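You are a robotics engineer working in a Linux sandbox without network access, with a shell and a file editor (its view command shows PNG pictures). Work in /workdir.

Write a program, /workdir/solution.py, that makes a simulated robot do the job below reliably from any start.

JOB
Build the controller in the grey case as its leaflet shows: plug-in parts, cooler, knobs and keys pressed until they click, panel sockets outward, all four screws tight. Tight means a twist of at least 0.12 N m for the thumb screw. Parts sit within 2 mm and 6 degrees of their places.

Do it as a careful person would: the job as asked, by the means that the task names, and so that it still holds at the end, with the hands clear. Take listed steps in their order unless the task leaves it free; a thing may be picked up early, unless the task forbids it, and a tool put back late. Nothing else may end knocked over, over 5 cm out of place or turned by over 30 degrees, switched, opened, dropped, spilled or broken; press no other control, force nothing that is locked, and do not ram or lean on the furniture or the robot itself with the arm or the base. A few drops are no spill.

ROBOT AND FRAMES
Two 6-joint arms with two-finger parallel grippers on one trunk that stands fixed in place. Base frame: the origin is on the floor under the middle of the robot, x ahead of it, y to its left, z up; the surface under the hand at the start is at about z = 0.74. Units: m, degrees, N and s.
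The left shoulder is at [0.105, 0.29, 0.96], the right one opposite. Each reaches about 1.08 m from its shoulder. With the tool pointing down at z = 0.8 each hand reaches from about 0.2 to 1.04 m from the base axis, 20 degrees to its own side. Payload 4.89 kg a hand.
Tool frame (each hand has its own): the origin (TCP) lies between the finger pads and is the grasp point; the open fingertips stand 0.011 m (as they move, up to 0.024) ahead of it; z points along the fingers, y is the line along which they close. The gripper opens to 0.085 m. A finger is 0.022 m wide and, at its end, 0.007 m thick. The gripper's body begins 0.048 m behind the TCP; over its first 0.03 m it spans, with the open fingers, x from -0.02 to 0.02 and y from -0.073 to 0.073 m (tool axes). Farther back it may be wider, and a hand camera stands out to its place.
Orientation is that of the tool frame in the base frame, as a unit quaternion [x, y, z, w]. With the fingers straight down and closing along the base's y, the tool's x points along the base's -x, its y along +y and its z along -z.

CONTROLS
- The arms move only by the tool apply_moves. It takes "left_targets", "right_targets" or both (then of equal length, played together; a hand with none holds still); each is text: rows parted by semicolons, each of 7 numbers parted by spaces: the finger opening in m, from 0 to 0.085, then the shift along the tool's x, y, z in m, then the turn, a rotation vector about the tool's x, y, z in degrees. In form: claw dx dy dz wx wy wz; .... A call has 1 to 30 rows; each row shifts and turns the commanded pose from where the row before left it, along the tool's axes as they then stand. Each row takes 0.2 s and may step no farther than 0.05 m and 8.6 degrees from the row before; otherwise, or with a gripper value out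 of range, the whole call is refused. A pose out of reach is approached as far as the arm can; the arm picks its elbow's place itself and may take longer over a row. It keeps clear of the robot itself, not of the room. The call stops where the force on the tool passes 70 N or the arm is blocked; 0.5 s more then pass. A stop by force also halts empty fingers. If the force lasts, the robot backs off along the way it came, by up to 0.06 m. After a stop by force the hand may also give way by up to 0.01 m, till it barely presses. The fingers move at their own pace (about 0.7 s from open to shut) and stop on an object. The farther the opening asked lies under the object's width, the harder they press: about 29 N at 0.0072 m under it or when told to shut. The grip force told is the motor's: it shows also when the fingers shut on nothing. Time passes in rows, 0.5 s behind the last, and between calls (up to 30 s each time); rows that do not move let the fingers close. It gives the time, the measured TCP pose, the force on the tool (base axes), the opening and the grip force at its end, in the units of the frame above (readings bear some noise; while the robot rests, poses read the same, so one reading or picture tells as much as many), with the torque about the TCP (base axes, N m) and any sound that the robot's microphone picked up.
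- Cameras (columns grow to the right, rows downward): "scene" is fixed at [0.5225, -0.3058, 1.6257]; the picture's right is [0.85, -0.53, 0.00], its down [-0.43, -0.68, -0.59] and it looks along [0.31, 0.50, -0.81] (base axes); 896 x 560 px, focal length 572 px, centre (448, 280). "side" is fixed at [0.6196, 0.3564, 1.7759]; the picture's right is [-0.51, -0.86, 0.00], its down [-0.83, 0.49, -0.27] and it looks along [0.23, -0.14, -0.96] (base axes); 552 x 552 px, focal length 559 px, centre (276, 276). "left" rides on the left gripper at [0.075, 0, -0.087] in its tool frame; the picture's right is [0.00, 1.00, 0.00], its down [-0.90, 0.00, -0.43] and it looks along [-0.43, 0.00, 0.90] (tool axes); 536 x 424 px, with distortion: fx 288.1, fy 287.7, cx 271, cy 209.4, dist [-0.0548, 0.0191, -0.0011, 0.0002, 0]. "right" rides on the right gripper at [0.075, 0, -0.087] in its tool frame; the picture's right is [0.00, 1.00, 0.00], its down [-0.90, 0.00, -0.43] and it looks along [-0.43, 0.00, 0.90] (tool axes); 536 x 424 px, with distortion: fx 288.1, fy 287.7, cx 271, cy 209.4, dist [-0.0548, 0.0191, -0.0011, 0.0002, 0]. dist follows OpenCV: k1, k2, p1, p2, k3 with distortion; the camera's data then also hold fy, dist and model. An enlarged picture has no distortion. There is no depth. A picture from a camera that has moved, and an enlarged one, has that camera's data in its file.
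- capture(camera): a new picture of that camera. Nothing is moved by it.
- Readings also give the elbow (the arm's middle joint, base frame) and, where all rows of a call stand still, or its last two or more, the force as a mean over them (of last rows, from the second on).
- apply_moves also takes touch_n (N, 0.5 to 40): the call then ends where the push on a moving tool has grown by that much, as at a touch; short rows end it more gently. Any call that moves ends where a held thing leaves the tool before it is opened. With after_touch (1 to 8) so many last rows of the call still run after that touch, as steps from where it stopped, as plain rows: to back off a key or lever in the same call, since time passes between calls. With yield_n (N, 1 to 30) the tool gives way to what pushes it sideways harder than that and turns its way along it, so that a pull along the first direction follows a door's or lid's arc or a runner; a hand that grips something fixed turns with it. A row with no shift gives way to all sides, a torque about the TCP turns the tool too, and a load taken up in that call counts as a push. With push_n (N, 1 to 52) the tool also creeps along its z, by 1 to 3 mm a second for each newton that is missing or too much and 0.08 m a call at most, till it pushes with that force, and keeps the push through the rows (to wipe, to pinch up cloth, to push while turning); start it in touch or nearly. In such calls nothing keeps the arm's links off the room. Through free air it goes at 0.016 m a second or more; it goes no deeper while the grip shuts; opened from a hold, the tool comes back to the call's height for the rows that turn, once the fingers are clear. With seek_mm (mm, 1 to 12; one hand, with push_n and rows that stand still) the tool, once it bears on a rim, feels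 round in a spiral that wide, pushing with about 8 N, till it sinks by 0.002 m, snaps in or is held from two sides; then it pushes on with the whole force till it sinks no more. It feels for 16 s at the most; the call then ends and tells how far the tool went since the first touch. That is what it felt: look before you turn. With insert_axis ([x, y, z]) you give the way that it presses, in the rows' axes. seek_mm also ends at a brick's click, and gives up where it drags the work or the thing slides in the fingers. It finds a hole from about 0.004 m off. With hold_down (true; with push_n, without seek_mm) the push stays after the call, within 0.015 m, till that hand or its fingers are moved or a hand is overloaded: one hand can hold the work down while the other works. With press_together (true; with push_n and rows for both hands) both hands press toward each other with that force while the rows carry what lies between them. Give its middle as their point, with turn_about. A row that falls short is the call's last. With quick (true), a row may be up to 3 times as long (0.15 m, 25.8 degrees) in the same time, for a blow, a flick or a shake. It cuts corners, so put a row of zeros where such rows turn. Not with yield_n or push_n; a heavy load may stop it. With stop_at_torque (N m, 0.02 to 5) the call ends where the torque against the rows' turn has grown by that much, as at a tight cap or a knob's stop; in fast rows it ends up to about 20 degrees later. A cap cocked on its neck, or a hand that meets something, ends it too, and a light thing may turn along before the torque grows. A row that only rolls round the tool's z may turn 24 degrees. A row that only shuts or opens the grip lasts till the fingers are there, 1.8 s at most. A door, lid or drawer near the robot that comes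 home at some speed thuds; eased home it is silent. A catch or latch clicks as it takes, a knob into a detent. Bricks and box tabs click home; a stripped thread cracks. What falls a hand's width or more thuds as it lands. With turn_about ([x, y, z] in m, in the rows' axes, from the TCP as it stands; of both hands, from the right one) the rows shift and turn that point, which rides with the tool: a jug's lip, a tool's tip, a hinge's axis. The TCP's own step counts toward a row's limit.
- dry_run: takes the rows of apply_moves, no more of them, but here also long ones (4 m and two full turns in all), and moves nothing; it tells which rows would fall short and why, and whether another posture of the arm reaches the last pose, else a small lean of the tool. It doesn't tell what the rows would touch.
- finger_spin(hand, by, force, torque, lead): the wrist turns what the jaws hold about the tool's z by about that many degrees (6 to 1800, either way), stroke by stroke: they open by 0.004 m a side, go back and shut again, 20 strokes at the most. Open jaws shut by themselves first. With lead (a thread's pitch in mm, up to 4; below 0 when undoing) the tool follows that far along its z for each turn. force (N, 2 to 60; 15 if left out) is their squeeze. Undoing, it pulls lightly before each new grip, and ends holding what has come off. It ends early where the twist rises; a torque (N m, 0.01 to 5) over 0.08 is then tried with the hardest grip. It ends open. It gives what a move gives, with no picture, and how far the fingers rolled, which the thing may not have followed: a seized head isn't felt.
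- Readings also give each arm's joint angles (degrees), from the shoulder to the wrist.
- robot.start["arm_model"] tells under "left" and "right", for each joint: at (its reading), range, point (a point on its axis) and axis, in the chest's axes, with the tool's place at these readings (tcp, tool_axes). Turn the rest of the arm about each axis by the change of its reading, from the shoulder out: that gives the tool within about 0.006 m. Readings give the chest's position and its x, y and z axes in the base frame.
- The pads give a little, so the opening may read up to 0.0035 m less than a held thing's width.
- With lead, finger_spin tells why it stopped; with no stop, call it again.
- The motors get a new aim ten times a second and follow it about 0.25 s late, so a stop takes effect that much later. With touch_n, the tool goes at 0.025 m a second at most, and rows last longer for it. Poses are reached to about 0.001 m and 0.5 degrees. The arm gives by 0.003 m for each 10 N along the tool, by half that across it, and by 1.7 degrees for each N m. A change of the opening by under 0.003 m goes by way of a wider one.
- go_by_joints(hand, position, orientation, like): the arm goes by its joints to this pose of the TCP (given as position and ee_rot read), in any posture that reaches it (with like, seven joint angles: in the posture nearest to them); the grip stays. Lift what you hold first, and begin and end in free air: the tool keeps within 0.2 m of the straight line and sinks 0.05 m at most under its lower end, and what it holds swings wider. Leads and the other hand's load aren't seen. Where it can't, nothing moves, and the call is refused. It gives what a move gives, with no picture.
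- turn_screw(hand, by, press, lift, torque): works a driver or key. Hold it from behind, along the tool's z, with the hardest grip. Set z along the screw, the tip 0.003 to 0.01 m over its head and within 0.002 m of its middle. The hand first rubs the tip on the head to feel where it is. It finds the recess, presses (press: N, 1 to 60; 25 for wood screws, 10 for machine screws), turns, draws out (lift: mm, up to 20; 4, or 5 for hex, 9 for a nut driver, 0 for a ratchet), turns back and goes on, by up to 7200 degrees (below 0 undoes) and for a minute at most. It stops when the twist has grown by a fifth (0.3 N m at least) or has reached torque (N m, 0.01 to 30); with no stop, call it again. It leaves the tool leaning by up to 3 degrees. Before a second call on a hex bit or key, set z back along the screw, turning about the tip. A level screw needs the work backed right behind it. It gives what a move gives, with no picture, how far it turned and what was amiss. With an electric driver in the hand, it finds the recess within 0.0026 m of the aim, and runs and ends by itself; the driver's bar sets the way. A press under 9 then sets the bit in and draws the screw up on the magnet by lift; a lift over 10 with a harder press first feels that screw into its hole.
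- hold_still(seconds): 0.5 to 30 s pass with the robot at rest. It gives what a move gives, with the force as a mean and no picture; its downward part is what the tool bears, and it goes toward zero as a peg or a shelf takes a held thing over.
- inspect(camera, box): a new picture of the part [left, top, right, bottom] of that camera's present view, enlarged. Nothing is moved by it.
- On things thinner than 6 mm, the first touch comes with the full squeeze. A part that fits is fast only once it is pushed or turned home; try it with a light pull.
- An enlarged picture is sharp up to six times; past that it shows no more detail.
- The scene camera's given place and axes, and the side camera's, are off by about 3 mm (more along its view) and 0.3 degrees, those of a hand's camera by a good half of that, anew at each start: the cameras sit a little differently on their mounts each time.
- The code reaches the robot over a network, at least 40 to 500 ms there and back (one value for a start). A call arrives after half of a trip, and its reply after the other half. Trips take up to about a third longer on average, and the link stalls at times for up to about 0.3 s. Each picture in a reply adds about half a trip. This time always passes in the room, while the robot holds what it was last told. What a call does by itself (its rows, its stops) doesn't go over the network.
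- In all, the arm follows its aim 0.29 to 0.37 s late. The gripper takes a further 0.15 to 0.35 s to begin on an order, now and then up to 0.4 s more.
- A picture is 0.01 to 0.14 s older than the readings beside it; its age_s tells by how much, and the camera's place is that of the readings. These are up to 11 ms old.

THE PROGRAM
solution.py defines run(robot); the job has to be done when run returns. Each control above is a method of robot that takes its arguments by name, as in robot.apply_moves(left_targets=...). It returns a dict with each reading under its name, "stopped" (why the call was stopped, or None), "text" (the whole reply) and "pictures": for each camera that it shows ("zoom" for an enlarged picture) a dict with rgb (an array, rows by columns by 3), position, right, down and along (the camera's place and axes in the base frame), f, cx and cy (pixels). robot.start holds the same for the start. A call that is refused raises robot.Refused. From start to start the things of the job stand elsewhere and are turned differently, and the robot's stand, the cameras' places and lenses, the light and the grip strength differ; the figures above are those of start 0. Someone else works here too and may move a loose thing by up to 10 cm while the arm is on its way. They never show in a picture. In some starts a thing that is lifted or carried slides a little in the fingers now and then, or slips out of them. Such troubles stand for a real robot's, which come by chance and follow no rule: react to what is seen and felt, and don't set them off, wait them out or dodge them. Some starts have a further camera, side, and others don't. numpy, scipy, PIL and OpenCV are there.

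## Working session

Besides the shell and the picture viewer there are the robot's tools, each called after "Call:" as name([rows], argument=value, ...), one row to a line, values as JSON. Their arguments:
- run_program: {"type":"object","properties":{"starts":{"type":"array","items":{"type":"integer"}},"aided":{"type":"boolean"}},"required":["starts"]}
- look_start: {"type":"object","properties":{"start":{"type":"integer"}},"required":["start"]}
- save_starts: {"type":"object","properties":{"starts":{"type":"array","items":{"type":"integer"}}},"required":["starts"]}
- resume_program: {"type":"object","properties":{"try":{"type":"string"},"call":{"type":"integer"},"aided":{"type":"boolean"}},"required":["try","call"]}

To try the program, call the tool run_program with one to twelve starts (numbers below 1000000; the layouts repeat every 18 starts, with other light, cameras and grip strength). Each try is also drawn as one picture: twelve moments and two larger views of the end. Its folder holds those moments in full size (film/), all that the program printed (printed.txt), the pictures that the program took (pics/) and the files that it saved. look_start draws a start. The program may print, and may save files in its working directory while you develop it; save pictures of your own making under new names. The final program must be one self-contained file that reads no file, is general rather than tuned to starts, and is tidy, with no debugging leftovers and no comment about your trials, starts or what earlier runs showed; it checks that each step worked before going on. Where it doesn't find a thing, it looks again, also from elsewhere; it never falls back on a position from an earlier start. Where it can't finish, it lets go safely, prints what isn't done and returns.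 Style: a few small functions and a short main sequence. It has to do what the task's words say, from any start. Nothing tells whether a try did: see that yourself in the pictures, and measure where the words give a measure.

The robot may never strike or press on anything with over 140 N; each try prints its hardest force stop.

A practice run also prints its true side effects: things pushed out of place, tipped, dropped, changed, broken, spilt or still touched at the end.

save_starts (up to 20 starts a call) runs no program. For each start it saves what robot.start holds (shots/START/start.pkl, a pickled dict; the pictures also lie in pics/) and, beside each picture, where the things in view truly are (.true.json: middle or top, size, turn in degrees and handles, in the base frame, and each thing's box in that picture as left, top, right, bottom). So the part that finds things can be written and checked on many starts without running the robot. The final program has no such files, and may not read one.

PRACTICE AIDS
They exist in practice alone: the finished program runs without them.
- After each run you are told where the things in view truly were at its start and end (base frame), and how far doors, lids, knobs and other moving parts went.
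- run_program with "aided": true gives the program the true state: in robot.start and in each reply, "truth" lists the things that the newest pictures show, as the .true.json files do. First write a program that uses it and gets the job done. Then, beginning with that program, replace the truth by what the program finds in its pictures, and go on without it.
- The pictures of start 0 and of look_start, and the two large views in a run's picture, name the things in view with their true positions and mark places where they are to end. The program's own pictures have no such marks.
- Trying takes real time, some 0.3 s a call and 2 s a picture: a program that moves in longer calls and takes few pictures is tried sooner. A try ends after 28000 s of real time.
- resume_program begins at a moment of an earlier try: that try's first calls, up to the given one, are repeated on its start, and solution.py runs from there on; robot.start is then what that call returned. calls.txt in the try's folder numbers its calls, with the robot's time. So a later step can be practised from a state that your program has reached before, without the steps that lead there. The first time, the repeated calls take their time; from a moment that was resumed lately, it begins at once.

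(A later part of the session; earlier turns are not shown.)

```bash
cd /workdir && ls && wc -l s/*.py && cat mk.sh && cat s/a_base.py s/b_shape.py
```

```text
mk.sh
pics
runs
s
shots
solution.py
start0
w
  152 s/a_base.py
   73 s/b_shape.py
  118 s/c_model.py
  104 s/d_see.py
   36 s/e_find.py
  101 s/f_bench.py
  160 s/g_act.py
   24 s/h_run.py
  768 total
#!/bin/bash
cd /workdir; cat s/[a-z]_*.py w/harness.py "$@" > solution.py; python3 -c "import ast;ast.parse(open('solution.py').read())"
"""Builds the controller in the grey case as its leaflet shows.

Lengths are in mm, angles in degrees, poses are 4 x 4 matrices. Each thing has its own frame:
x to the right, y to the back, z up. The left hand builds; the right one helps to slide things.
"""
import itertools
from dataclasses import dataclass, field

import cv2
import numpy as np
from numpy.linalg import inv, norm
from scipy.optimize import least_squares
from scipy.spatial.transform import Rotation

TABLE = 740
SHOULDER = np.array([60, 420, 960])
DOWN = np.diag([-1.0, 1, -1, 1])


class Trouble(Exception):
    """A step did not work."""


# ---------------------------------------------------------------- poses

def frame(x=0, y=0, z=0, yaw=0, pitch=0, roll=0):
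    pose = np.eye(4)
    pose[:3, :3] = Rotation.from_euler('ZYX', [yaw, pitch, roll], degrees=True).as_matrix()
    pose[:3, 3] = x, y, z
    return pose


def twist(step):
    """The pose of a shift and a rotation vector."""
    pose = np.eye(4)
    pose[:3, :3] = Rotation.from_rotvec(step[3:], degrees=True).as_matrix()
    pose[:3, 3] = step[:3]
    return pose


def between(a, b):
    """The shift and the rotation vector from pose a to pose b, in a's axes."""
    step = inv(a) @ b
    return np.r_[step[:3, 3], Rotation.from_matrix(step[:3, :3]).as_rotvec(degrees=True)]


def carried(pose, points):
    return np.asarray(points, float) @ pose[:3, :3].T + pose[:3, 3]


def heading(pose):
    return np.degrees(np.arctan2(pose[1, 0], pose[0, 0]))


def raised(pose, by):
    return frame(z=by) @ pose


def tool(x, y, z, yaw=0, lean=0):
    """A tool pose with the fingers down; they point along the heading yaw by the lean."""
    return frame(x, y, z, yaw, -lean) @ DOWN


def path(stations, step):
    """The poses, one a row, along straight lines from the first station through the others."""
    poses = []
    for start, goal in zip(stations, stations[1:]):
        way = between(start, goal)
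        n = int(max(norm(way[:3]) / step, norm(way[3:]) / min(8, step / 2))) + 1
        poses += [start @ twist(way * i / n) for i in range(1, n + 1)]
    return poses


def tip(gap):
    """How far the fingertips stand ahead of the TCP."""
    return np.interp(gap, [0, 20, 40, 60, 85], [24.6, 24.7, 23.1, 19.6, 11.7])


# ---------------------------------------------------------------- arms

class Hand:
    """One arm: its commanded pose (aim), its measured pose (at) and its fingers."""

    def __init__(self, robot, side):
        self.robot, self.side, self.clicks = robot, side, 0
        self.read(robot.start)
        self.aim, self.opening = self.at, min(self.gap, 85)

    def read(self, reply):
        self.at = frame(*np.multiply(reply[self.side + '_position'], 1000))
        self.at[:3, :3] = Rotation.from_quat(reply[self.side + '_ee_rot']).as_matrix()
        self.force = np.array(reply[self.side + '_ft_force'])
        self.gap = reply[self.side + '_finger_gap'] * 1000
        self.stopped, self.text = reply.get('stopped'), reply.get('text', '')
        self.clicks += 'snap' in self.text.partition('heard')[2] or 'click' in self.text.partition('heard')[2]

    @property
    def pose(self):
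        return self.at

    def rows(self, poses):
        steps = [between(a, b) for a, b in zip([self.aim, *poses], poses)]
        return '; '.join(' '.join(f'{v:.6f}' for v in [self.opening / 1000, *s[:3] / 1000, *s[3:]]) for s in steps)

    def move(self, *goals, opening=None, step=40, rest=0, **options):
        """Goes through the goals; tells whether it got to the end."""
        self.opening = self.opening if opening is None else opening
        poses = path([self.aim, *(goals or [self.aim])], step)
        return play({self: poses + poses[-1:] * rest}, **options)

    def grip(self, opening):
        self.move(opening=opening)

    def settle(self, goal, within=0.45):
        """Each move lands a little off, so it bobs up and down till it stands right over the goal."""
        for i in range(14):
            self.move(raised(goal, 0.7 * (-1) ** i))
            if i:
                self.aim = self.aim @ twist(between(self.aim, self.at) * 0.35)
            if norm(between(goal, self.at)[:2]) < within:
                return

    def push(self, force, goal, **options):
        """Creeps along the fingers with this force till it gets no farther, then eases off.

        Gives how far it stays short of the goal.
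        """
        for _ in range(5):
            before, clicks = self.at, self.clicks
            self.move(rest=9, push_n=force, **options)
            if options or self.clicks > clicks or between(before, self.at)[2] < 0.5 or between(goal, self.at)[2] > 2:
                break
        for _ in range(3):
            if self.force @ self.at[:3, 2] < -3:
                self.move(rest=7, push_n=1)
        self.aim = self.at
        return between(self.at, goal)[2]


def play(paths, **options):
    """Plays one path for each hand, together."""
    n = max(map(len, paths.values()))
    paths = {hand: poses + poses[-1:] * (n - len(poses)) for hand, poses in paths.items()}
    for i in range(0, n, 30):
        rows = {hand.side + '_targets': hand.rows(poses[i:i + 30]) for hand, poses in paths.items()}
        reply = next(iter(paths)).robot.apply_moves(**rows, **options)
        for hand, poses in paths.items():
            hand.read(reply)
            hand.aim = hand.at if reply['stopped'] else poses[:i + 30][-1]
        if reply['stopped']:
            return False
    return True


# ---------------------------------------------------------------- shapes

@dataclass
class Shape:
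    """Samples on a thing's edges, and boxes (images of the unit cube) that hide what lies behind them.

    A sample is a point, the edge's direction there, and +1 or -1 where the left of it is known to be
    the brighter or the darker side.
    """
    edges: np.ndarray = field(default_factory=lambda: np.zeros((0, 7)))
    boxes: np.ndarray = field(default_factory=lambda: np.zeros((0, 4, 4)))

    def __add__(self, other):
        return Shape(np.r_[self.edges, other.edges], np.r_[self.boxes, other.boxes])

    def at(self, pose):
        edges = np.c_[carried(pose, self.edges[:, :3]), self.edges[:, 3:6] @ pose[:3, :3].T, self.edges[:, 6]]
        return Shape(edges, pose @ self.boxes)

    def hides(self, points, eye):
        if not len(self.boxes):
            return np.zeros(len(points), bool)
        back = inv(self.boxes)
        ray = (eye - points) / norm(eye - points, axis=1)[:, None]
        start = np.einsum('bij,nj->nbi', back[:, :3, :3], points) + back[:, :3, 3]
        way = np.einsum('bij,nj->nbi', back[:, :3, :3], ray) + 1e-12
        a, b = (-0.5 - start) / way, (0.5 - start) / way
        return (np.maximum(a, b).min(2) > np.maximum(np.minimum(a, b).max(2), 0) + 0.6).any(1)


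def join(shapes):
    return sum(shapes, Shape())


def line(a, b, bright=0):
    a, b = np.array(a, float), np.array(b, float)
    n = int(np.sqrt(norm(b - a)) * 1.5) + 1
    along = (np.arange(n)[:, None] + 1) / (n + 1)
    return Shape(np.c_[a + (b - a) * along, np.tile([*(b - a) / norm(b - a), bright], (n, 1))])


def corners(x, y, z, width, depth):
    return [(x + i * width / 2, y + j * depth / 2, z) for i, j in ((-1, -1), (1, -1), (1, 1), (-1, 1))]


def rim(x, y, z, width, depth, bright=0):
    c = corners(x, y, z, width, depth)
    return join(line(c[i - 1], c[i], bright) for i in range(4))


def circle(x, y, z, radius, bright=0):
    n = int(8 + 2.5 * radius)
    c, s = np.cos(np.arange(n) * 2 * np.pi / n), np.sin(np.arange(n) * 2 * np.pi / n)
    return Shape(np.c_[x + radius * c, y + radius * s, np.full(n, z), -s, c, np.zeros(n), np.full(n, bright)])


def solid(x, y, width, depth, bottom, top):
    return Shape(boxes=(frame(x, y, (bottom + top) / 2) @ np.diag([width, depth, top - bottom, 1]))[None])


def block(x, y, width, depth, bottom, top):
    posts = join(line(c, (*c[:2], top)) for c in corners(x, y, bottom, width, depth))
    return rim(x, y, top, width, depth) + rim(x, y, bottom, width, depth) + posts + solid(x, y, width, depth, bottom, top)


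def gripper(gap):
    end = tip(gap)
    fingers = join(solid(0, side * (gap / 2 + 3.7), 23, 8, end - 40, end + 0.5) +
                   solid(0, side * (gap / 2 + 8), 24, 14, end - 45, end - 5) +
                   solid(0, side * (gap / 2 + 38), 38, 74, -140, end - 42) for side in (1, -1))
    return fingers + solid(0, 0, 40, 150, -140, -40)
```

```bash
cd /workdir && cat s/c_model.py s/d_see.py
```

```text
# ---------------------------------------------------------------- the things

QUARTERS = list(itertools.product((1, -1), repeat=2))
SHAFTS = [(-54, 51.3), (-17, 47.3), (17, 47.3), (54, 51.3)]
SOCKETS = [(-56, 32, 29.6), (54, 32, 21.6), (-56, -4, 19.6)]

BOARD = (rim(0, 0, 0, 164, 104) + solid(0, 0, 164, 104, -1.6, 0) +
         rim(0, -6, 15, 29.1, 18.9) + solid(0, -6, 29.4, 19.4, 0, 14.8) + rim(52, -5, 2, 17.4, 17.4) +
         join(circle(s * 75, s * 45, 0, 4.26, 1) + circle(s * 75, s * 45, 0, 2.4, -1) +
              rim(s * 16, 31, 7.2, 8.1, 33.6, 1) + solid(s * 16, 31, 8, 33.6, 0, 7.2) for s in (1, -1)) +
         join(rim(x, y, 7.2, w, 13.6) + rim(x, y, 0, w, 13.6) + solid(x, y, w, 13.6, 0, 7.2) for x, y, w in SOCKETS) +
         join(circle(x, -36, top, 1.33) + solid(x, -36, 9, 9, 0, top - 7) +
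              rim(x, -36, 8, 12.8, 12.8) + solid(x, -36, 12.8, 12.8, 0, 8) for x, top in SHAFTS))

CASE = (solid(0, 0, 200, 148, 0, 5) + rim(89.6, 0, 19.3, 12.6, 46.2) + solid(84.3, 0, 2, 46, 0, 19.3) +
        join(line((s * 100, -74, 48), (s * 100, 74, 48)) + line((s * 96, -54, 48), (s * 96, 54, 48)) +
             line((-84, s * 74, 5), (84, s * 74, 5)) + solid(s * 98, 0, 4, 148, 0, 48) for s in (1, -1)) +
        join(circle(s * 92, t * 60, 48, 2.4, -1) + circle(s * 75, t * 45, 10.5, 4.9) + solid(s * 92, t * 64, 16, 20, 0, 48) +
             line((s * 84, t * 54, 48), (s * 84, t * 67, 48)) + line((s * 84, t * 54, 48), (s * 96, t * 54, 48)) +
             line((s * 84, t * 74, 48), (s * 100, t * 74, 48)) + line((s * 84, t * 67.1, 48), (s * 96, t * 67.1, 48)) +
             line((s * 84, t * 74, 5), (s * 84, t * 74, 48)) for s, t in QUARTERS))

COVER = (rim(0, 0, 0, 200, 148) + solid(0, 0, 200, 148, -4, 0) + rim(0, 12, 16, 70, 26, 1) +
         rim(0, 12, 0, 83.4, 39.4, -1) + rim(0, 12, 16, 83, 39) + solid(0, 12, 83, 39, 0, 15.8) +
         join(circle(s * 92, t * 60, 0, 2.45, -1) for s, t in QUARTERS) +
         join(circle(x, -36, 0, 5.15, -1) for x, _ in SHAFTS))

BATTERY = (solid(0, 0, 27, 11, -21, -1.6) + line((-9, 6.1, -1), (9, 6.1, -1)) + line((-9, -6.6, -21.7), (9, -6.6, -21.7)) +
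           line((-9, -7.7, -10.4), (9, -7.7, -10.4), 1) + line((-9, -7.7, -13), (9, -7.7, -13), -1) +
           join(line((s * 14.2, -4, -4), (s * 14.2, 4, -4)) + line((s * 14.4, -4, -11.5), (s * 14.4, 4, -11.5)) for s in (1, -1)))
BRICK = block(0, 0, 31.7, 18.9, -19.3, 0) + rim(0, 0, 0, 23.9, 12.9, 1)
RELAY = block(0, 0, 20.8, 15, -23.2, 0) + rim(0, 0, 0, 5.9, 9.9, 1)
CARD = block(0, 0, 2.4, 35.7, -22.2, 0) + solid(0, 0, 8, 20, -16, -6)
FAN = block(0, 0, 9.8, 39.8, -40, 0)
COOLER = (join(rim(4.1 * i - 10.25, 0, 0, 1, 21.5, 1) for i in range(6)) + solid(0, 0, 22, 22, -22, -0.5) +
          join(circle(s * 16, 0, -17.8, 4.43) + circle(s * 16, 0, -17.8, 1.74, -1) for s in (1, -1)))
PANEL = block(0, 0, 187, 2.5, -42, 0)
SCREW = circle(0, 0, 0, 7.48) + solid(0, 0, 11, 11, -12, -0.3)
KNOB = circle(0, 0, 0, 6.83, 1) + solid(0, 0, 15, 15, -17, -0.8)
KEY = circle(0, 0, 0, 7.05) + circle(0, 0, -12.5, 7.55) + solid(0, 0, 12, 12, -13, -0.3)


@dataclass(eq=False)
class Thing:
    """Something on the bench. It lies at offset in the frame of its base, or of the robot if it has none.

    A thing that stands alone is sought by its colour, in a plan drawn at the given level above the table.
    """
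    name: str
    shape: Shape
    size: tuple = None
    colour: str = None
    level: float = 0
    base: object = None
    offset: np.ndarray = None

    @property
    def pose(self):
        return self.base.pose @ self.offset if self.base else self.offset

    @property
    def root(self):
        return self.base.root if isinstance(self.base, Thing) else self


@dataclass(eq=False)
class Part(Thing):
    """A thing to be built in at seat in its host's frame.

    grasp is the tool's pose on it, width what the fingers then span, lead the height over the seat at which
    it meets its guides, and press the force that sends it home.
    """
    host: Thing = None
    seat: np.ndarray = None
    grasp: np.ndarray = None
    width: float = 0
    lead: float = 0
    press: float = 0


def make_things():
    """All things by name, with the parts in the leaflet's order."""
    things = {}

    def add(thing):
        things[thing.name] = thing
        return thing

    def part(name, shape, base, offset, host, seat, width, depth, lead, press, side=90, x=0, y=0, **more):
        grasp = tool(x, y, tip(width) - depth, side)
        return add(Part(name, shape, base=base, offset=offset, host=host, seat=seat, grasp=grasp,
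                        width=width, lead=lead, press=press, **more))

    case = add(Thing('case', CASE, (200, 148), 'grey'))
    left = add(Thing('parts pad', rim(0, 0, 0, 150, 180) + solid(0, 0, 150, 180, -13, 0), (150, 180), 'pink', 13))
    right = add(Thing('panel pad', rim(0, 0, 0, 210, 140) + solid(0, 0, 210, 140, -13, 0), (210, 140), 'pink', 13))
    board = part('board', BOARD, None, None, case, frame(z=12), 30, -4, 9, 0, y=-6,
                 size=(164, 104), colour='green', level=15.9)
    part('battery', BATTERY, left, frame(48, 7.7, 25.1), board, frame(54, 32, 32.2), 29, 16, 7, 30)
    part('power brick', BRICK, left, frame(0, 7.7, 19.2), board, frame(-56, 32, 26.2), 32, 14, 7, 30)
    part('relay', RELAY, left, frame(-48, 7.7, 23.3, 90), board, frame(-56, -4, 30.2), 21, 16, 7, 30)
    part('red card', CARD, left, frame(0, 61.7, 22.1), board, frame(16, 31, 29.2), 8, 16, 7, 30)
    part('blue card', CARD, left, frame(-48, 61.7, 22.1), board, frame(-16, 31, 29.2), 8, 16, 7, 30)
    part('fan', FAN, left, frame(48, 61.7, 30), case, frame(90.5, 0, 45), 40, 18, 15, 0, side=0, x=-6.5)
    part('cooler', COOLER, left, frame(-38, -50, 22.1), board, frame(52, -5, 24), 22, 12, 8, 30)
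    part('black panel', PANEL, right, frame(0.8, 50.2, 32), case, frame(0, 69.8, 47), 2.5, 14, 43, 0, side=0)
    part('blue panel', PANEL, right, frame(0.8, 10.8, 32), case, frame(0, -69.8, 47), 2.5, 14, 43, 0, side=0)
    cover = part('cover', COVER, None, None, case, frame(z=52), 40, -3, 16, 0, side=0, y=12,
                 size=(200, 148), colour='grey', level=18.2)
    for i, (s, t) in enumerate([(-1, 1), (1, -1), (1, 1), (-1, -1)]):
        part(f'screw {i + 1}', SCREW, right, frame(34 * i - 87.2, -40.4, 12.3), cover, frame(s * 92, t * 60, 12), 16, 9, 10, 0)
    for name, x, shaft in ('left knob', 50.7, -54), ('right knob', 87.6, 54):
        part(name, KNOB, right, frame(x, -40.4, 17.3), cover, frame(shaft, -36, 18.5), 21, 11, 11, 30)
    for name, x, shaft in ('red key', 52, 17), ('green key', 14, -17):
        part(name, KEY, left, frame(x, -50, 13.1), cover, frame(shaft, -36, 14), 15, 9, 7, 30)
    return things


# ---------------------------------------------------------------- seeing

MOUNT = np.array([[0, -0.9027, -0.4302, 75], [1, 0, 0, 0], [0, -0.4302, 0.9027, -87], [0, 0, 0, 1]])
FLAT = np.array([10, 10, 0, 0, 0, 5])


class Picture:
    """One undistorted picture of the hand's camera."""

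    def __init__(self, data, gap):
        self.image = cv2.GaussianBlur(np.asarray(data['rgb'], np.float32), (0, 0), 0.8)
        self.pose = frame(*np.multiply(data['position'], 1000))
        self.pose[:3, :3] = Rotation.from_matrix(np.transpose([data['right'], data['down'], data['along']])).as_matrix()
        self.focal, self.centre = data['f'], np.array([data['cx'], data['cy']]) - 0.5
        self.tool = self.pose @ inv(MOUNT)
        self.fingers = gripper(gap).at(self.tool)

    def project(self, points, error):
        """Pixels of the points; error holds the mount's shift and turn and the focal length's excess in per cent."""
        seen = carried(inv(self.pose @ twist(error[:6])), points)
        return seen[:, :2] / np.maximum(seen[:, 2:], 1) * self.focal * (1 + error[6] / 100) + self.centre

    def shows(self, points, error, around):
        pixels = self.project(points, error)
        inside = ((pixels > 5) & (pixels < np.array(self.image.shape[1::-1]) - 6)).all(1)
        inside[inside] = ~(around + self.fingers).hides(points[inside], self.pose[:3, 3])
        return inside

    def sample(self, pixels):
        return cv2.remap(self.image, pixels.astype(np.float32), None, cv2.INTER_LINEAR, borderMode=cv2.BORDER_REPLICATE)


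def profiles(picture, shape, pose, error, around, span):
    """For the visible samples: the contrast across the edge at each half pixel up to span away, and how far
    the edge moves across itself with each of the pose's six and the camera's seven numbers."""
    placed = shape.at(pose)
    edges = shape.edges[picture.shows(placed.edges[:, :3], error, around + placed)]
    if not len(edges):
        return np.zeros((0, 4 * span + 1)), np.zeros((0, 13))

    def project(points, step):
        return picture.project(carried(pose @ twist(step[:6]), points), error + step[6:])

    pixels = project(edges[:, :3], np.zeros(13))
    along = project(edges[:, :3] + 0.1 * edges[:, 3:6], np.zeros(13)) - pixels
    along /= norm(along, axis=1)[:, None]
    across = np.c_[along[:, 1], -along[:, 0]]
    rates = np.transpose([((project(edges[:, :3], step) - pixels) * across).sum(1) * 100 for step in np.eye(13) / 100])
    offsets = np.arange(-2 * span - 1, 2 * span + 2)[:, None] / 2
    colour = sum(picture.sample((pixels + k * along)[:, None] + offsets * across[:, None]) for k in (-2, 0, 2)) / 3
    change = colour[:, 2:] - colour[:, :-2]
    return norm(change, axis=2) * (edges[:, 6:] * change.sum(2) >= 0), rates


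def peaks(contrast):
    """The offset in pixels and the height of each profile's peak, near ones preferred."""
    n, rows = contrast.shape[1], np.arange(len(contrast))
    inner = contrast[:, 1:-1]
    is_peak = (inner >= contrast[:, :-2]) & (inner >= contrast[:, 2:])
    k = (np.sqrt(inner) * is_peak * np.exp(-np.linspace(-1, 1, n - 2) ** 2)).argmax(1) + 1
    a, b, c = contrast[rows, k - 1], contrast[rows, k], contrast[rows, k + 1]
    shift = np.clip((a - c) / np.minimum(a - 2 * b + c, -1e-6), -1, 1) / 2
    return (k + shift - n // 2) / 2, b * is_peak[rows, k - 1]


def best_step(contrast, rates, reach, free):
    """Tries a grid of steps that move the edges by up to reach pixels; gives the one that meets most contrast."""
    gains = np.percentile(abs(rates[:, free]), 90, axis=0)
    grid = np.zeros((21 ** len(free), 13))
    grid[:, free] = np.array(list(itertools.product(np.linspace(-reach, reach, 21), repeat=len(free)))) / gains
    strength = cv2.GaussianBlur(np.sqrt(np.minimum(contrast, 25)), (0, 0), reach / 6, sigmaY=0.01)
    n = contrast.shape[1]
    k = np.clip(np.rint(2 * grid @ rates.T).astype(int) + n // 2, 0, n - 1)
    return grid[strength[np.arange(len(rates)), k].sum(1).argmax()]


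def fit(pictures, shape, pose, error, around=Shape(), doubt=FLAT, reach=0, spans=(5, 3, 3, 3)):
    """Lays the shape's edges on the pictures, after a search of up to reach pixels.

    doubt holds the spread of the pose's six numbers and, to calibrate, of the camera's seven.
    Gives the pose, the camera's error and the share of the visible samples that lie on an edge.
    """
    doubt = np.r_[doubt, np.zeros(13 - len(doubt))]
    total, share = np.zeros(13), 0
    for i, span in enumerate([2 * reach] * (reach > 0) + list(spans)):
        found = [profiles(p, shape, pose, error, around, span) for p in pictures]
        contrast, rates = (np.concatenate(part) for part in zip(*found))
        if len(rates) < 12:
            return pose, error, 0
        if reach and i == 0:
            some = slice(None, None, len(rates) // 400 + 1)
            step = best_step(contrast[some], rates[some], reach, [k for k in np.argsort(-doubt[:6])[:3] if doubt[k]])
        else:
            offset, height = peaks(contrast)
            step, scaled = np.zeros(13), rates * doubt
            for _ in range(6):
                weight = np.clip(height / 6 - 0.3, 0, 1) / (1 + ((offset - rates @ step) * 5 / span) ** 2)
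                normal = scaled.T * weight
                step = doubt * np.linalg.solve(normal @ scaled + np.eye(13), normal @ offset - total / (doubt + 1e-9))
            share = np.mean((abs(offset - rates @ step) < 1) & (height > 3))
        pose, error, total = pose @ twist(step[:6]), error + step[6:], total + step
    return pose, error, share
```

```bash
cd /workdir && cat s/e_find.py s/f_bench.py
```

```text
PLAN = np.stack(np.meshgrid(np.arange(500, 1100, 3), np.arange(-300, 700, 3)), -1)


def plan(pictures, error, z):
    """The bench from straight above, each spot taken from the nearest picture that shows it."""
    points = np.c_[PLAN.reshape(-1, 2), np.full(PLAN.size // 2, z)]
    image, nearest = np.zeros((len(points), 3), np.float32), np.full(len(points), np.inf)
    for picture in pictures:
        distance = norm(points - picture.pose[:3, 3], axis=1)
        use = picture.shows(points, error, Shape()) & (distance < nearest)
        image[use] = picture.sample(picture.project(points, error).reshape(PLAN.shape)).reshape(-1, 3)[use]
        nearest[use] = distance[use]
    return image.reshape(*PLAN.shape[:2], 3)


def colours(image):
    r, g, b = np.moveaxis(image + 1, -1, 0)
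    return {'pink': r > 1.2 * g, 'green': (g > 1.06 * r) & (g > 1.04 * b),
            'grey': (r < 1.15 * g) & (b < 1.18 * r) & (g < 1.3 * r) & (g > 2)}


def likely_places(mask, size, z):
    """The few poses at which a rectangle of this size best covers the mask and has little of it around."""
    x, y = np.meshgrid(*[np.arange(-48, 49) * 3.0] * 2)
    yaws, scores = np.arange(-150, -29, 3), []
    for c, s in zip(np.cos(np.radians(yaws)), np.sin(np.radians(yaws))):
        out = np.maximum(abs(c * x + s * y) - size[0] / 2, abs(c * y - s * x) - size[1] / 2)
        kernel = np.select([out < -15, out < 0, out < 15], [0.5, 1, -1]).astype(np.float32)
        scores.append(cv2.filter2D(mask.astype(np.float32), -1, kernel, borderType=cv2.BORDER_CONSTANT))
    best, turn = np.max(scores, 0), np.argmax(scores, 0)
    for _ in range(3):
        spot = np.unravel_index(best.argmax(), best.shape)
        yield frame(*PLAN[spot], z, yaws[turn[spot]])
        best[norm(PLAN - PLAN[spot], axis=2) < 90] = -np.inf


class Bench:
    """The two hands and what is known about the things in front of them."""

    def __init__(self, robot):
        self.robot, self.things = robot, make_things()
        self.hand, self.helper = Hand(robot, 'left'), Hand(robot, 'right')
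        self.error, self.table = np.zeros(7), TABLE

    def whole(self, thing):
        """The thing's shape with all that is on it."""
        return thing.shape + join(self.whole(t).at(t.offset) for t in self.things.values() if t.base is thing)

    def around(self, thing):
        """All else that may hide the thing."""
        return join(Shape(boxes=t.shape.boxes).at(t.pose) for t in self.things.values()
                    if t is not thing and t.root.offset is not None)

    def picture(self, points=None):
        """A picture of the hand's camera, enlarged to those of the points that are in view."""
        low, high = np.zeros(2), np.array([536, 424])
        if points is not None:
            seen = carried(inv(self.hand.at @ MOUNT), points)
            pixels = seen[:, :2] / np.maximum(seen[:, 2:], 1) * 288 + (271, 209)
            pixels = np.clip(pixels, 0, (536, 330))
            half = high / 2 * np.clip(max((np.ptp(pixels, axis=0) + 30) / high), 0.25, 1)
            middle = np.clip((pixels.min(0) + pixels.max(0)) / 2, half, high - half)
            low, high = middle - half, middle + half
        reply = self.robot.inspect(camera='left', box=[int(v) for v in (*low, *high)])
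        return Picture(reply['pictures']['zoom'], self.hand.gap)

    def travel(self, goal, opening=None):
        """Goes up, across above all things, and to the goal."""
        start, safe = self.hand.aim, self.table + 135
        way = [raised(pose, safe - pose[2, 3]) for pose in (start, goal) if pose[2, 3] < safe - 5]
        if norm(goal[:2, 3] - start[:2, 3]) < 15 and norm(between(start, goal)[3:]) < 10:
            way = []
        if not self.hand.move(*way, goal, opening=opening, rest=1):
            raise Trouble('the arm was stopped on its way')

    def survey(self, *things):
        """Finds these things afresh in pictures from high above; looks from elsewhere if one is missed."""
        for x, z, lean in (700, 390, 3), (640, 400, 12), (740, 330, -2):
            pictures = []
            for y in sorted((450, 180, -60), key=lambda y: y * np.sign(180 - self.hand.at[1, 3])):
                self.travel(tool(x, y, self.table + z, 0, lean))
                pictures.append(self.picture())
            masks = colours(plan(pictures, self.error, self.table + 13))
            things = [thing for thing in things if not self.find(thing, pictures, masks[thing.colour])]
            if not things:
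                return
        raise Trouble(f'the {things[0].name} is not to be seen')

    def find(self, thing, pictures, mask):
        for guess in likely_places(mask, thing.size, self.table + thing.level):
            pose, _, share = fit(pictures, self.whole(thing), guess, self.error, self.around(thing), reach=12)
            if share > 0.6:
                thing.offset = pose
                return True
        return False

    def calibrate(self):
        """Learns how the camera sits on the hand, and the table's height, from four views of the board."""
        board, pictures = self.things['board'], []
        for yaw, lean, distance in (-90, 15, 230), (0, -10, 200), (90, 15, 230), (150, -5, 260):
            self.travel(viewpoint(carried(board.pose, (0, 0, 5)), yaw, lean, distance))
            pictures.append(self.picture(board.shape.at(board.pose).edges[:, :3]))
        doubt = [10, 10, 3, 0, 0, 5, 2, 2, 2, 0.3, 0.3, 0.3, 0.6]
        pose, error, share = fit(pictures, board.shape, board.pose, self.error, doubt=doubt, spans=(14, 10, 7, 5, 3, 3, 3))
        if share < 0.8:
            raise Trouble('the board does not look as it should')
        rise = pose[2, 3] - board.pose[2, 3]
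        for thing in self.things.values():
            if thing.base is None:
                thing.offset = raised(thing.offset, rise)
        board.offset, self.error, self.table = pose, error, self.table + rise

    def look(self, thing, reach=14):
        """Corrects the thing's pose by a close picture; tells whether the thing is there."""
        picture = self.picture(thing.shape.at(thing.pose).edges[:, :3])
        pose, _, share = fit([picture], thing.shape, thing.pose, self.error, self.around(thing), reach=reach)
        if share > 0.55:
            moved = thing.root if thing.base is getattr(thing, 'host', None) else thing
            moved.offset = moved.offset @ inv(moved.pose) @ pose @ inv(thing.pose) @ moved.pose
        return share > 0.55

    def hover(self, thing, spot, opening=None):
        """Goes to the spot, given in the thing's frame, and makes sure that the thing is still there."""
        for _ in range(3):
            self.travel(thing.pose @ spot, opening)
            if self.look(thing):
                return
            self.survey(thing.root)
        raise Trouble(f'the {thing.name} is not where it was seen')


def viewpoint(point, yaw, lean, distance):
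    """The tool's pose whose camera looks at the point from this distance."""
    pose = tool(0, 0, 0, yaw, lean)
    return frame(*(point - carried(pose @ MOUNT, (0, 0, distance)))) @ pose
```

```bash
cd /workdir && cat s/g_act.py s/h_run.py w/harness.py
```

```text
# ---------------------------------------------------------------- sliding things into reach

PARKED = tool(400, -500, 1050)


def slide(bench, thing, way, span, height, lean, force):
    """Holds the thing between the shut fingers of both hands, span apart, and slides it along the way."""
    hands = {bench.hand: -1, bench.helper: 1}

    def hold(side, slack, rise=0):
        fingertip = frame(side * (span / 2 + slack), 0, height + rise, 90, roll=10 * side)
        return fingertip @ tool(0, 0, 0, 0, lean) @ frame(z=-tip(0))

    def go(slack, rise=0, step=40):
        if not play({hand: path([hand.aim, thing.pose @ hold(side, slack, rise)], step) for hand, side in hands.items()}):
            raise Trouble(f'a hand was stopped beside the {thing.name}')

    for hand in hands:
        hand.opening = 0
    go(7, 100)
    go(7, step=15)
    for squeeze in 2, 4, 5.5, 7:
        go(-squeeze)
        if sum((thing.pose[:3, 0] * side) @ hand.force for hand, side in hands.items()) > 2 * force:
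            break
    poses = path([thing.pose, *way], 8)
    play({hand: [pose @ hold(side, -squeeze) for pose in poses] for hand, side in hands.items()})
    thing.offset = way[-1]
    go(7)
    go(7, 120)
    bench.helper.move(PARKED)


def outline(thing, pose, margin=0):
    return carried(pose, rim(0, 0, 0, *np.add(thing.size, 2 * margin)).edges[:, :3])


def bring_case(bench):
    case, board, cover = (bench.things[name] for name in ('case', 'board', 'cover'))
    y = (outline(board, board.pose)[:, 1].min() + outline(cover, cover.pose)[:, 1].max()) / 2
    bench.hover(case, viewpoint(np.array([0, 0, 20]), 90, 8, 260))
    slide(bench, case, [frame(690, y, bench.table, -90)], 221.2, 36, 25, 11)


def lane(bench):
    """The poses by which the panel pad passes the cover to the room behind the case."""
    pad, cover = bench.things['panel pad'], bench.things['cover']
    (_, y, z), yaw = pad.pose[:3, 3], heading(pad.pose)

    def clear(pose):
        return not (abs(carried(inv(cover.pose), outline(pad, pose, 10))[:, :2]) < np.divide(cover.size, 2)).all(1).any()

    way = [pad.pose]
    for k in np.linspace(0, 1, 7)[1:]:
        poses = [frame(x, y + k * (150 - y), z, yaw + min(1, 2 * k) * (-90 - yaw)) for x in range(860, 1000, 5)]
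        way.append(next(filter(clear, poses), poses[-1]))
    return way


def bring_panel_pad(bench):
    pad = bench.things['panel pad']
    bench.hover(pad, viewpoint(np.array([0, 0, 0]), 75, 18, 260))
    way = lane(bench)
    slide(bench, pad, way, 220.8, -6.5, 12, 8)
    return way


# ---------------------------------------------------------------- building in one part

def take_hold(bench, part):
    hand = bench.hand
    source = part.base or part
    bench.hover(source, raised(inv(source.pose) @ part.pose @ part.grasp, 55), part.width + 9)
    if part.base:
        bench.look(part)
    grasp = part.pose @ part.grasp
    hand.move(raised(grasp, 22))
    hand.settle(raised(grasp, 21), 1)
    if not hand.move(grasp, touch_n=5):
        raise Trouble(f'the fingers met something over the {part.name}')
    hand.grip(0)
    note('grasp', between(grasp, hand.at))


def fetch(bench, part):
    hand = bench.hand
    take_hold(bench, part)
    miss = between(part.pose @ part.grasp, hand.at) * [1, 0, 1, 0, 1, 0]
    part.base, part.offset = hand, inv(part.grasp @ twist(miss))
    in_hand(bench, part)
    hand.move(raised(hand.aim, 15), step=5)


def in_hand(bench, part):
    shape = part.shape.at(part.offset)
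    picture = bench.picture(shape.at(bench.hand.at).edges[:, :3])
    large = part.name in ('board', 'cover')
    doubt = [3, 1, 3, 1, 3, 1] if large else [1, 1, 0, 0, 0, 0]
    pose, _, share = fit([picture], shape, picture.tool, bench.error, doubt=doubt, spans=(10, 7, 5, 3, 3))
    if share > 0.6:
        part.offset = inv(picture.tool) @ pose @ part.offset


def bring_parts_pad(bench):
    """Draws the pad nearer by the power brick, which sits in its middle, if its far row is hard to reach."""
    hand, pad, brick = bench.hand, bench.things['parts pad'], bench.things['power brick']
    far = max(norm(t.pose[:2, 3] - SHOULDER[:2]) for t in bench.things.values() if t.base is pad)
    if far > 890:
        take_hold(bench, brick)
        shift = frame(-min(far - 885, 40))
        hand.move(shift @ hand.aim, step=5, rest=1)
        pad.offset = shift @ pad.offset
        hand.grip(brick.width + 9)
        hand.move(raised(hand.aim, 40))


def place(bench, part):
    hand, host = bench.hand, part.host
    if part.name != 'cover':
        bench.hover(host, raised(part.seat @ inv(part.offset), 62))
    else:
        bench.travel(host.pose @ raised(part.seat @ inv(part.offset), 62))
    in_hand(bench, part)
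    goal = host.pose @ part.seat @ inv(part.offset)
    if part.name == 'fan':
        hand.move(raised(host.pose @ frame(-3) @ part.seat @ inv(part.offset), 62))
        hand.move(raised(host.pose @ frame(-3) @ part.seat @ inv(part.offset), part.lead + 4), step=15)
    else:
        hand.move(raised(goal, part.lead + 5), step=15)
    hand.settle(raised(goal, part.lead + 3))
    note('over', between(goal, hand.at))
    clicks = hand.clicks
    short = hand.push(10, goal)
    note('light', between(goal, hand.at), hand.clicks - clicks)
    if short > max(part.lead - 2, 5) or (not part.press and short > (6 if part.name.startswith('screw') else 2)):
        short = hand.push(12, goal, seek_mm=3)
        note('seek', between(goal, hand.at), hand.clicks - clicks)
    for force in 15, 20:
        if part.press and hand.clicks == clicks:
            short = hand.push(force, goal)
            note('hard', force, between(goal, hand.at), hand.clicks - clicks)
    if part.name.startswith('screw'):
        for i in range(5):
            hand.read(bench.robot.finger_spin(hand='left', by=1800, torque=0.18, lead=0.7))
            hand.aim = hand.at
            note('spin', between(goal, hand.at))
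            if hand.stopped:
                break
    part.base, part.offset = host, part.seat
    hand.grip(part.width + 8)
    if part.press and hand.clicks == clicks:
        top = part.pose @ frame(*part.grasp[:2, 3]) @ tool(0, 0, tip(0), heading(part.grasp) + 180)
        hand.move(raised(top, 12), rest=1)
        hand.grip(0)
        hand.push(35, top)
        note('top', between(top, hand.at), hand.clicks - clicks)
    hand.move(raised(hand.aim, 50), rest=1)
    bench.look(part)


def run(robot):
    bench = Bench(robot)
    things = bench.things
    bench.helper.move(PARKED)
    bench.survey(*[thing for thing in things.values() if thing.base is None])
    bench.calibrate()
    bring_case(bench)
    for part in things.values():
        if isinstance(part, Part):
            if part.name == 'power brick':
                bring_parts_pad(bench)
            if part.name == 'black panel':
                way = bring_panel_pad(bench)
            if part.name == 'cover':
                bench.hover(part.host, viewpoint(np.array([0, 0, 40]), 90, 0, 230))
            fetch(bench, part)
            place(bench, part)
    pad = things['panel pad']
    bench.hover(pad, viewpoint(np.array([0, 0, 0]), 75, 18, 260))
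    slide(bench, pad, way[::-1], 220.8, -6.5, 12, 8)
    bench.survey(pad)
    note('pad', between(way[0], pad.pose))


# ---- development harness
import time as _time, pickle as _pickle, sys as _sys
np.set_printoptions(precision=2, suppress=True, linewidth=220)
class _Log:
    n = 0; t = 0; lines = []; robot = None; pic = 0; bench = None
def note(*a):
    _Log.lines.append(f'[{_Log.n} {_Log.t:.0f}s] ' + ' '.join(str(x) for x in a))
    with open('log.txt', 'a') as f: f.write(_Log.lines[-1] + '\n')
class _Proxy:
    def __init__(s, r): s._r = r; s.start = r.start; s.Refused = r.Refused
    def __getattr__(s, name):
        def call(**kw):
            r = getattr(s._r, name)(**kw); _Log.n += 1; _Log.t = r.get('time', _Log.t)
            if 'left_position' in r:
                extra = [l[:500] for l in r['text'].split('\n') if l and not l.startswith(('left_', 'right_', 'time', 'chest', 'left joints', 'right joints'))]
                opts = {k: v for k, v in kw.items() if 'targets' not in k}
                rows = kw.get('left_targets', kw.get('right_targets', '')).count(';') + 1
                note('   .', name[:6], rows, opts or '', np.array(r['left_position']) * 1e3, 'f', np.array(r['left_ft_force']), f"g {r['left_finger_gap']*1e3:.1f}/{r['left_grasp_force']:.0f}", *(['R', np.array(r['right_position']) * 1e3, np.array(r['right_ft_force'])] if 'right_targets' in kw else []), *extra)
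            return r
        return call
_play = play
def play(paths, **o):
    ok = _play(paths, **o); h = _Log.bench.hand
    if h in paths and ok and 'push_n' not in o: note('      e', between(paths[h][-1], h.at), len(paths[h]))
    return ok
_fit = fit
def fit(pictures, shape, pose, error, around=Shape(), **kw):
    out = _fit(pictures, shape, pose, error, around, **kw)
    who = _sys._getframe(1).f_code.co_name
    note('  fit', who, between(pose, out[0]), f'{out[2]:.2f}', out[1] if who == 'calibrate' else '')
    p = pictures[-1]; im = np.clip(p.image[..., ::-1], 0, 255).astype(np.uint8).copy(); S = shape.at(out[0]); k = p.shows(S.edges[:, :3], out[1], around + S)
    if k.any():
        o, h = peaks(profiles(p, shape, out[0], out[1], around, 3)[0])
        for u, oo, hh in zip(p.project(S.edges[k, :3], out[1]), o, h): cv2.circle(im, (int(u[0] * 8), int(u[1] * 8)), 9, (0, 255, 0) if abs(oo) < 1 and hh > 3 else (0, 0, 255), -1, cv2.LINE_AA, 3)
    cv2.imwrite(f'fit{_Log.n:04d}_{who}.jpg', im)
    with open(f'fit{_Log.n:04d}_{who}.pkl', 'wb') as f: _pickle.dump(dict(edges=shape.edges, boxes=shape.boxes, around=around.boxes, pose=pose, error=error, kw=kw, gap=_Log.bench.hand.gap, cam=[p.pose for p in pictures]), f)
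    return out
def _state(b):
    return dict(things={n: (getattr(t.base, 'name', t.base and 'hand'), t.offset) for n, t in b.things.items()}, error=b.error, table=b.table, opening=b.hand.opening,
                extra={k: v for k, v in vars(b).items() if k in ('way', 'homes')})
def _restore(b, path):
    s = _pickle.load(open(path, 'rb')); b.error, b.table, b.hand.opening = s['error'], s['table'], s['opening']; vars(b).update(s['extra'])
    for n, (base, off) in s['things'].items(): b.things[n].base, b.things[n].offset = (b.hand if base == 'hand' else b.things.get(base)), off
def _traced(f):
    def g(bench, *a, **k):
        note('==', f.__name__, *[x.name for x in a if hasattr(x, 'name')])
        with open(f'state{_Log.n:04d}.pkl', 'wb') as o: _pickle.dump(_state(bench), o)
        return f(bench, *a, **k)
    return g
for _n in ('fetch', 'place', 'slide', 'bring_panel_pad', 'build_in', 'recover', 'tighten', 'press_home'):
    if _n in globals(): globals()[_n] = _traced(globals()[_n])
_Bench = Bench
class Bench(_Bench):
    def __init__(s, robot): _Bench.__init__(s, robot); _Log.bench = s
_run = run
def run(robot):
    t0 = _time.time()
    try: globals().get('test', _run)(_Proxy(robot))
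    except Trouble as e: print('TROUBLE', e); note('TROUBLE', e)
    note('real', round(_time.time() - t0))
```

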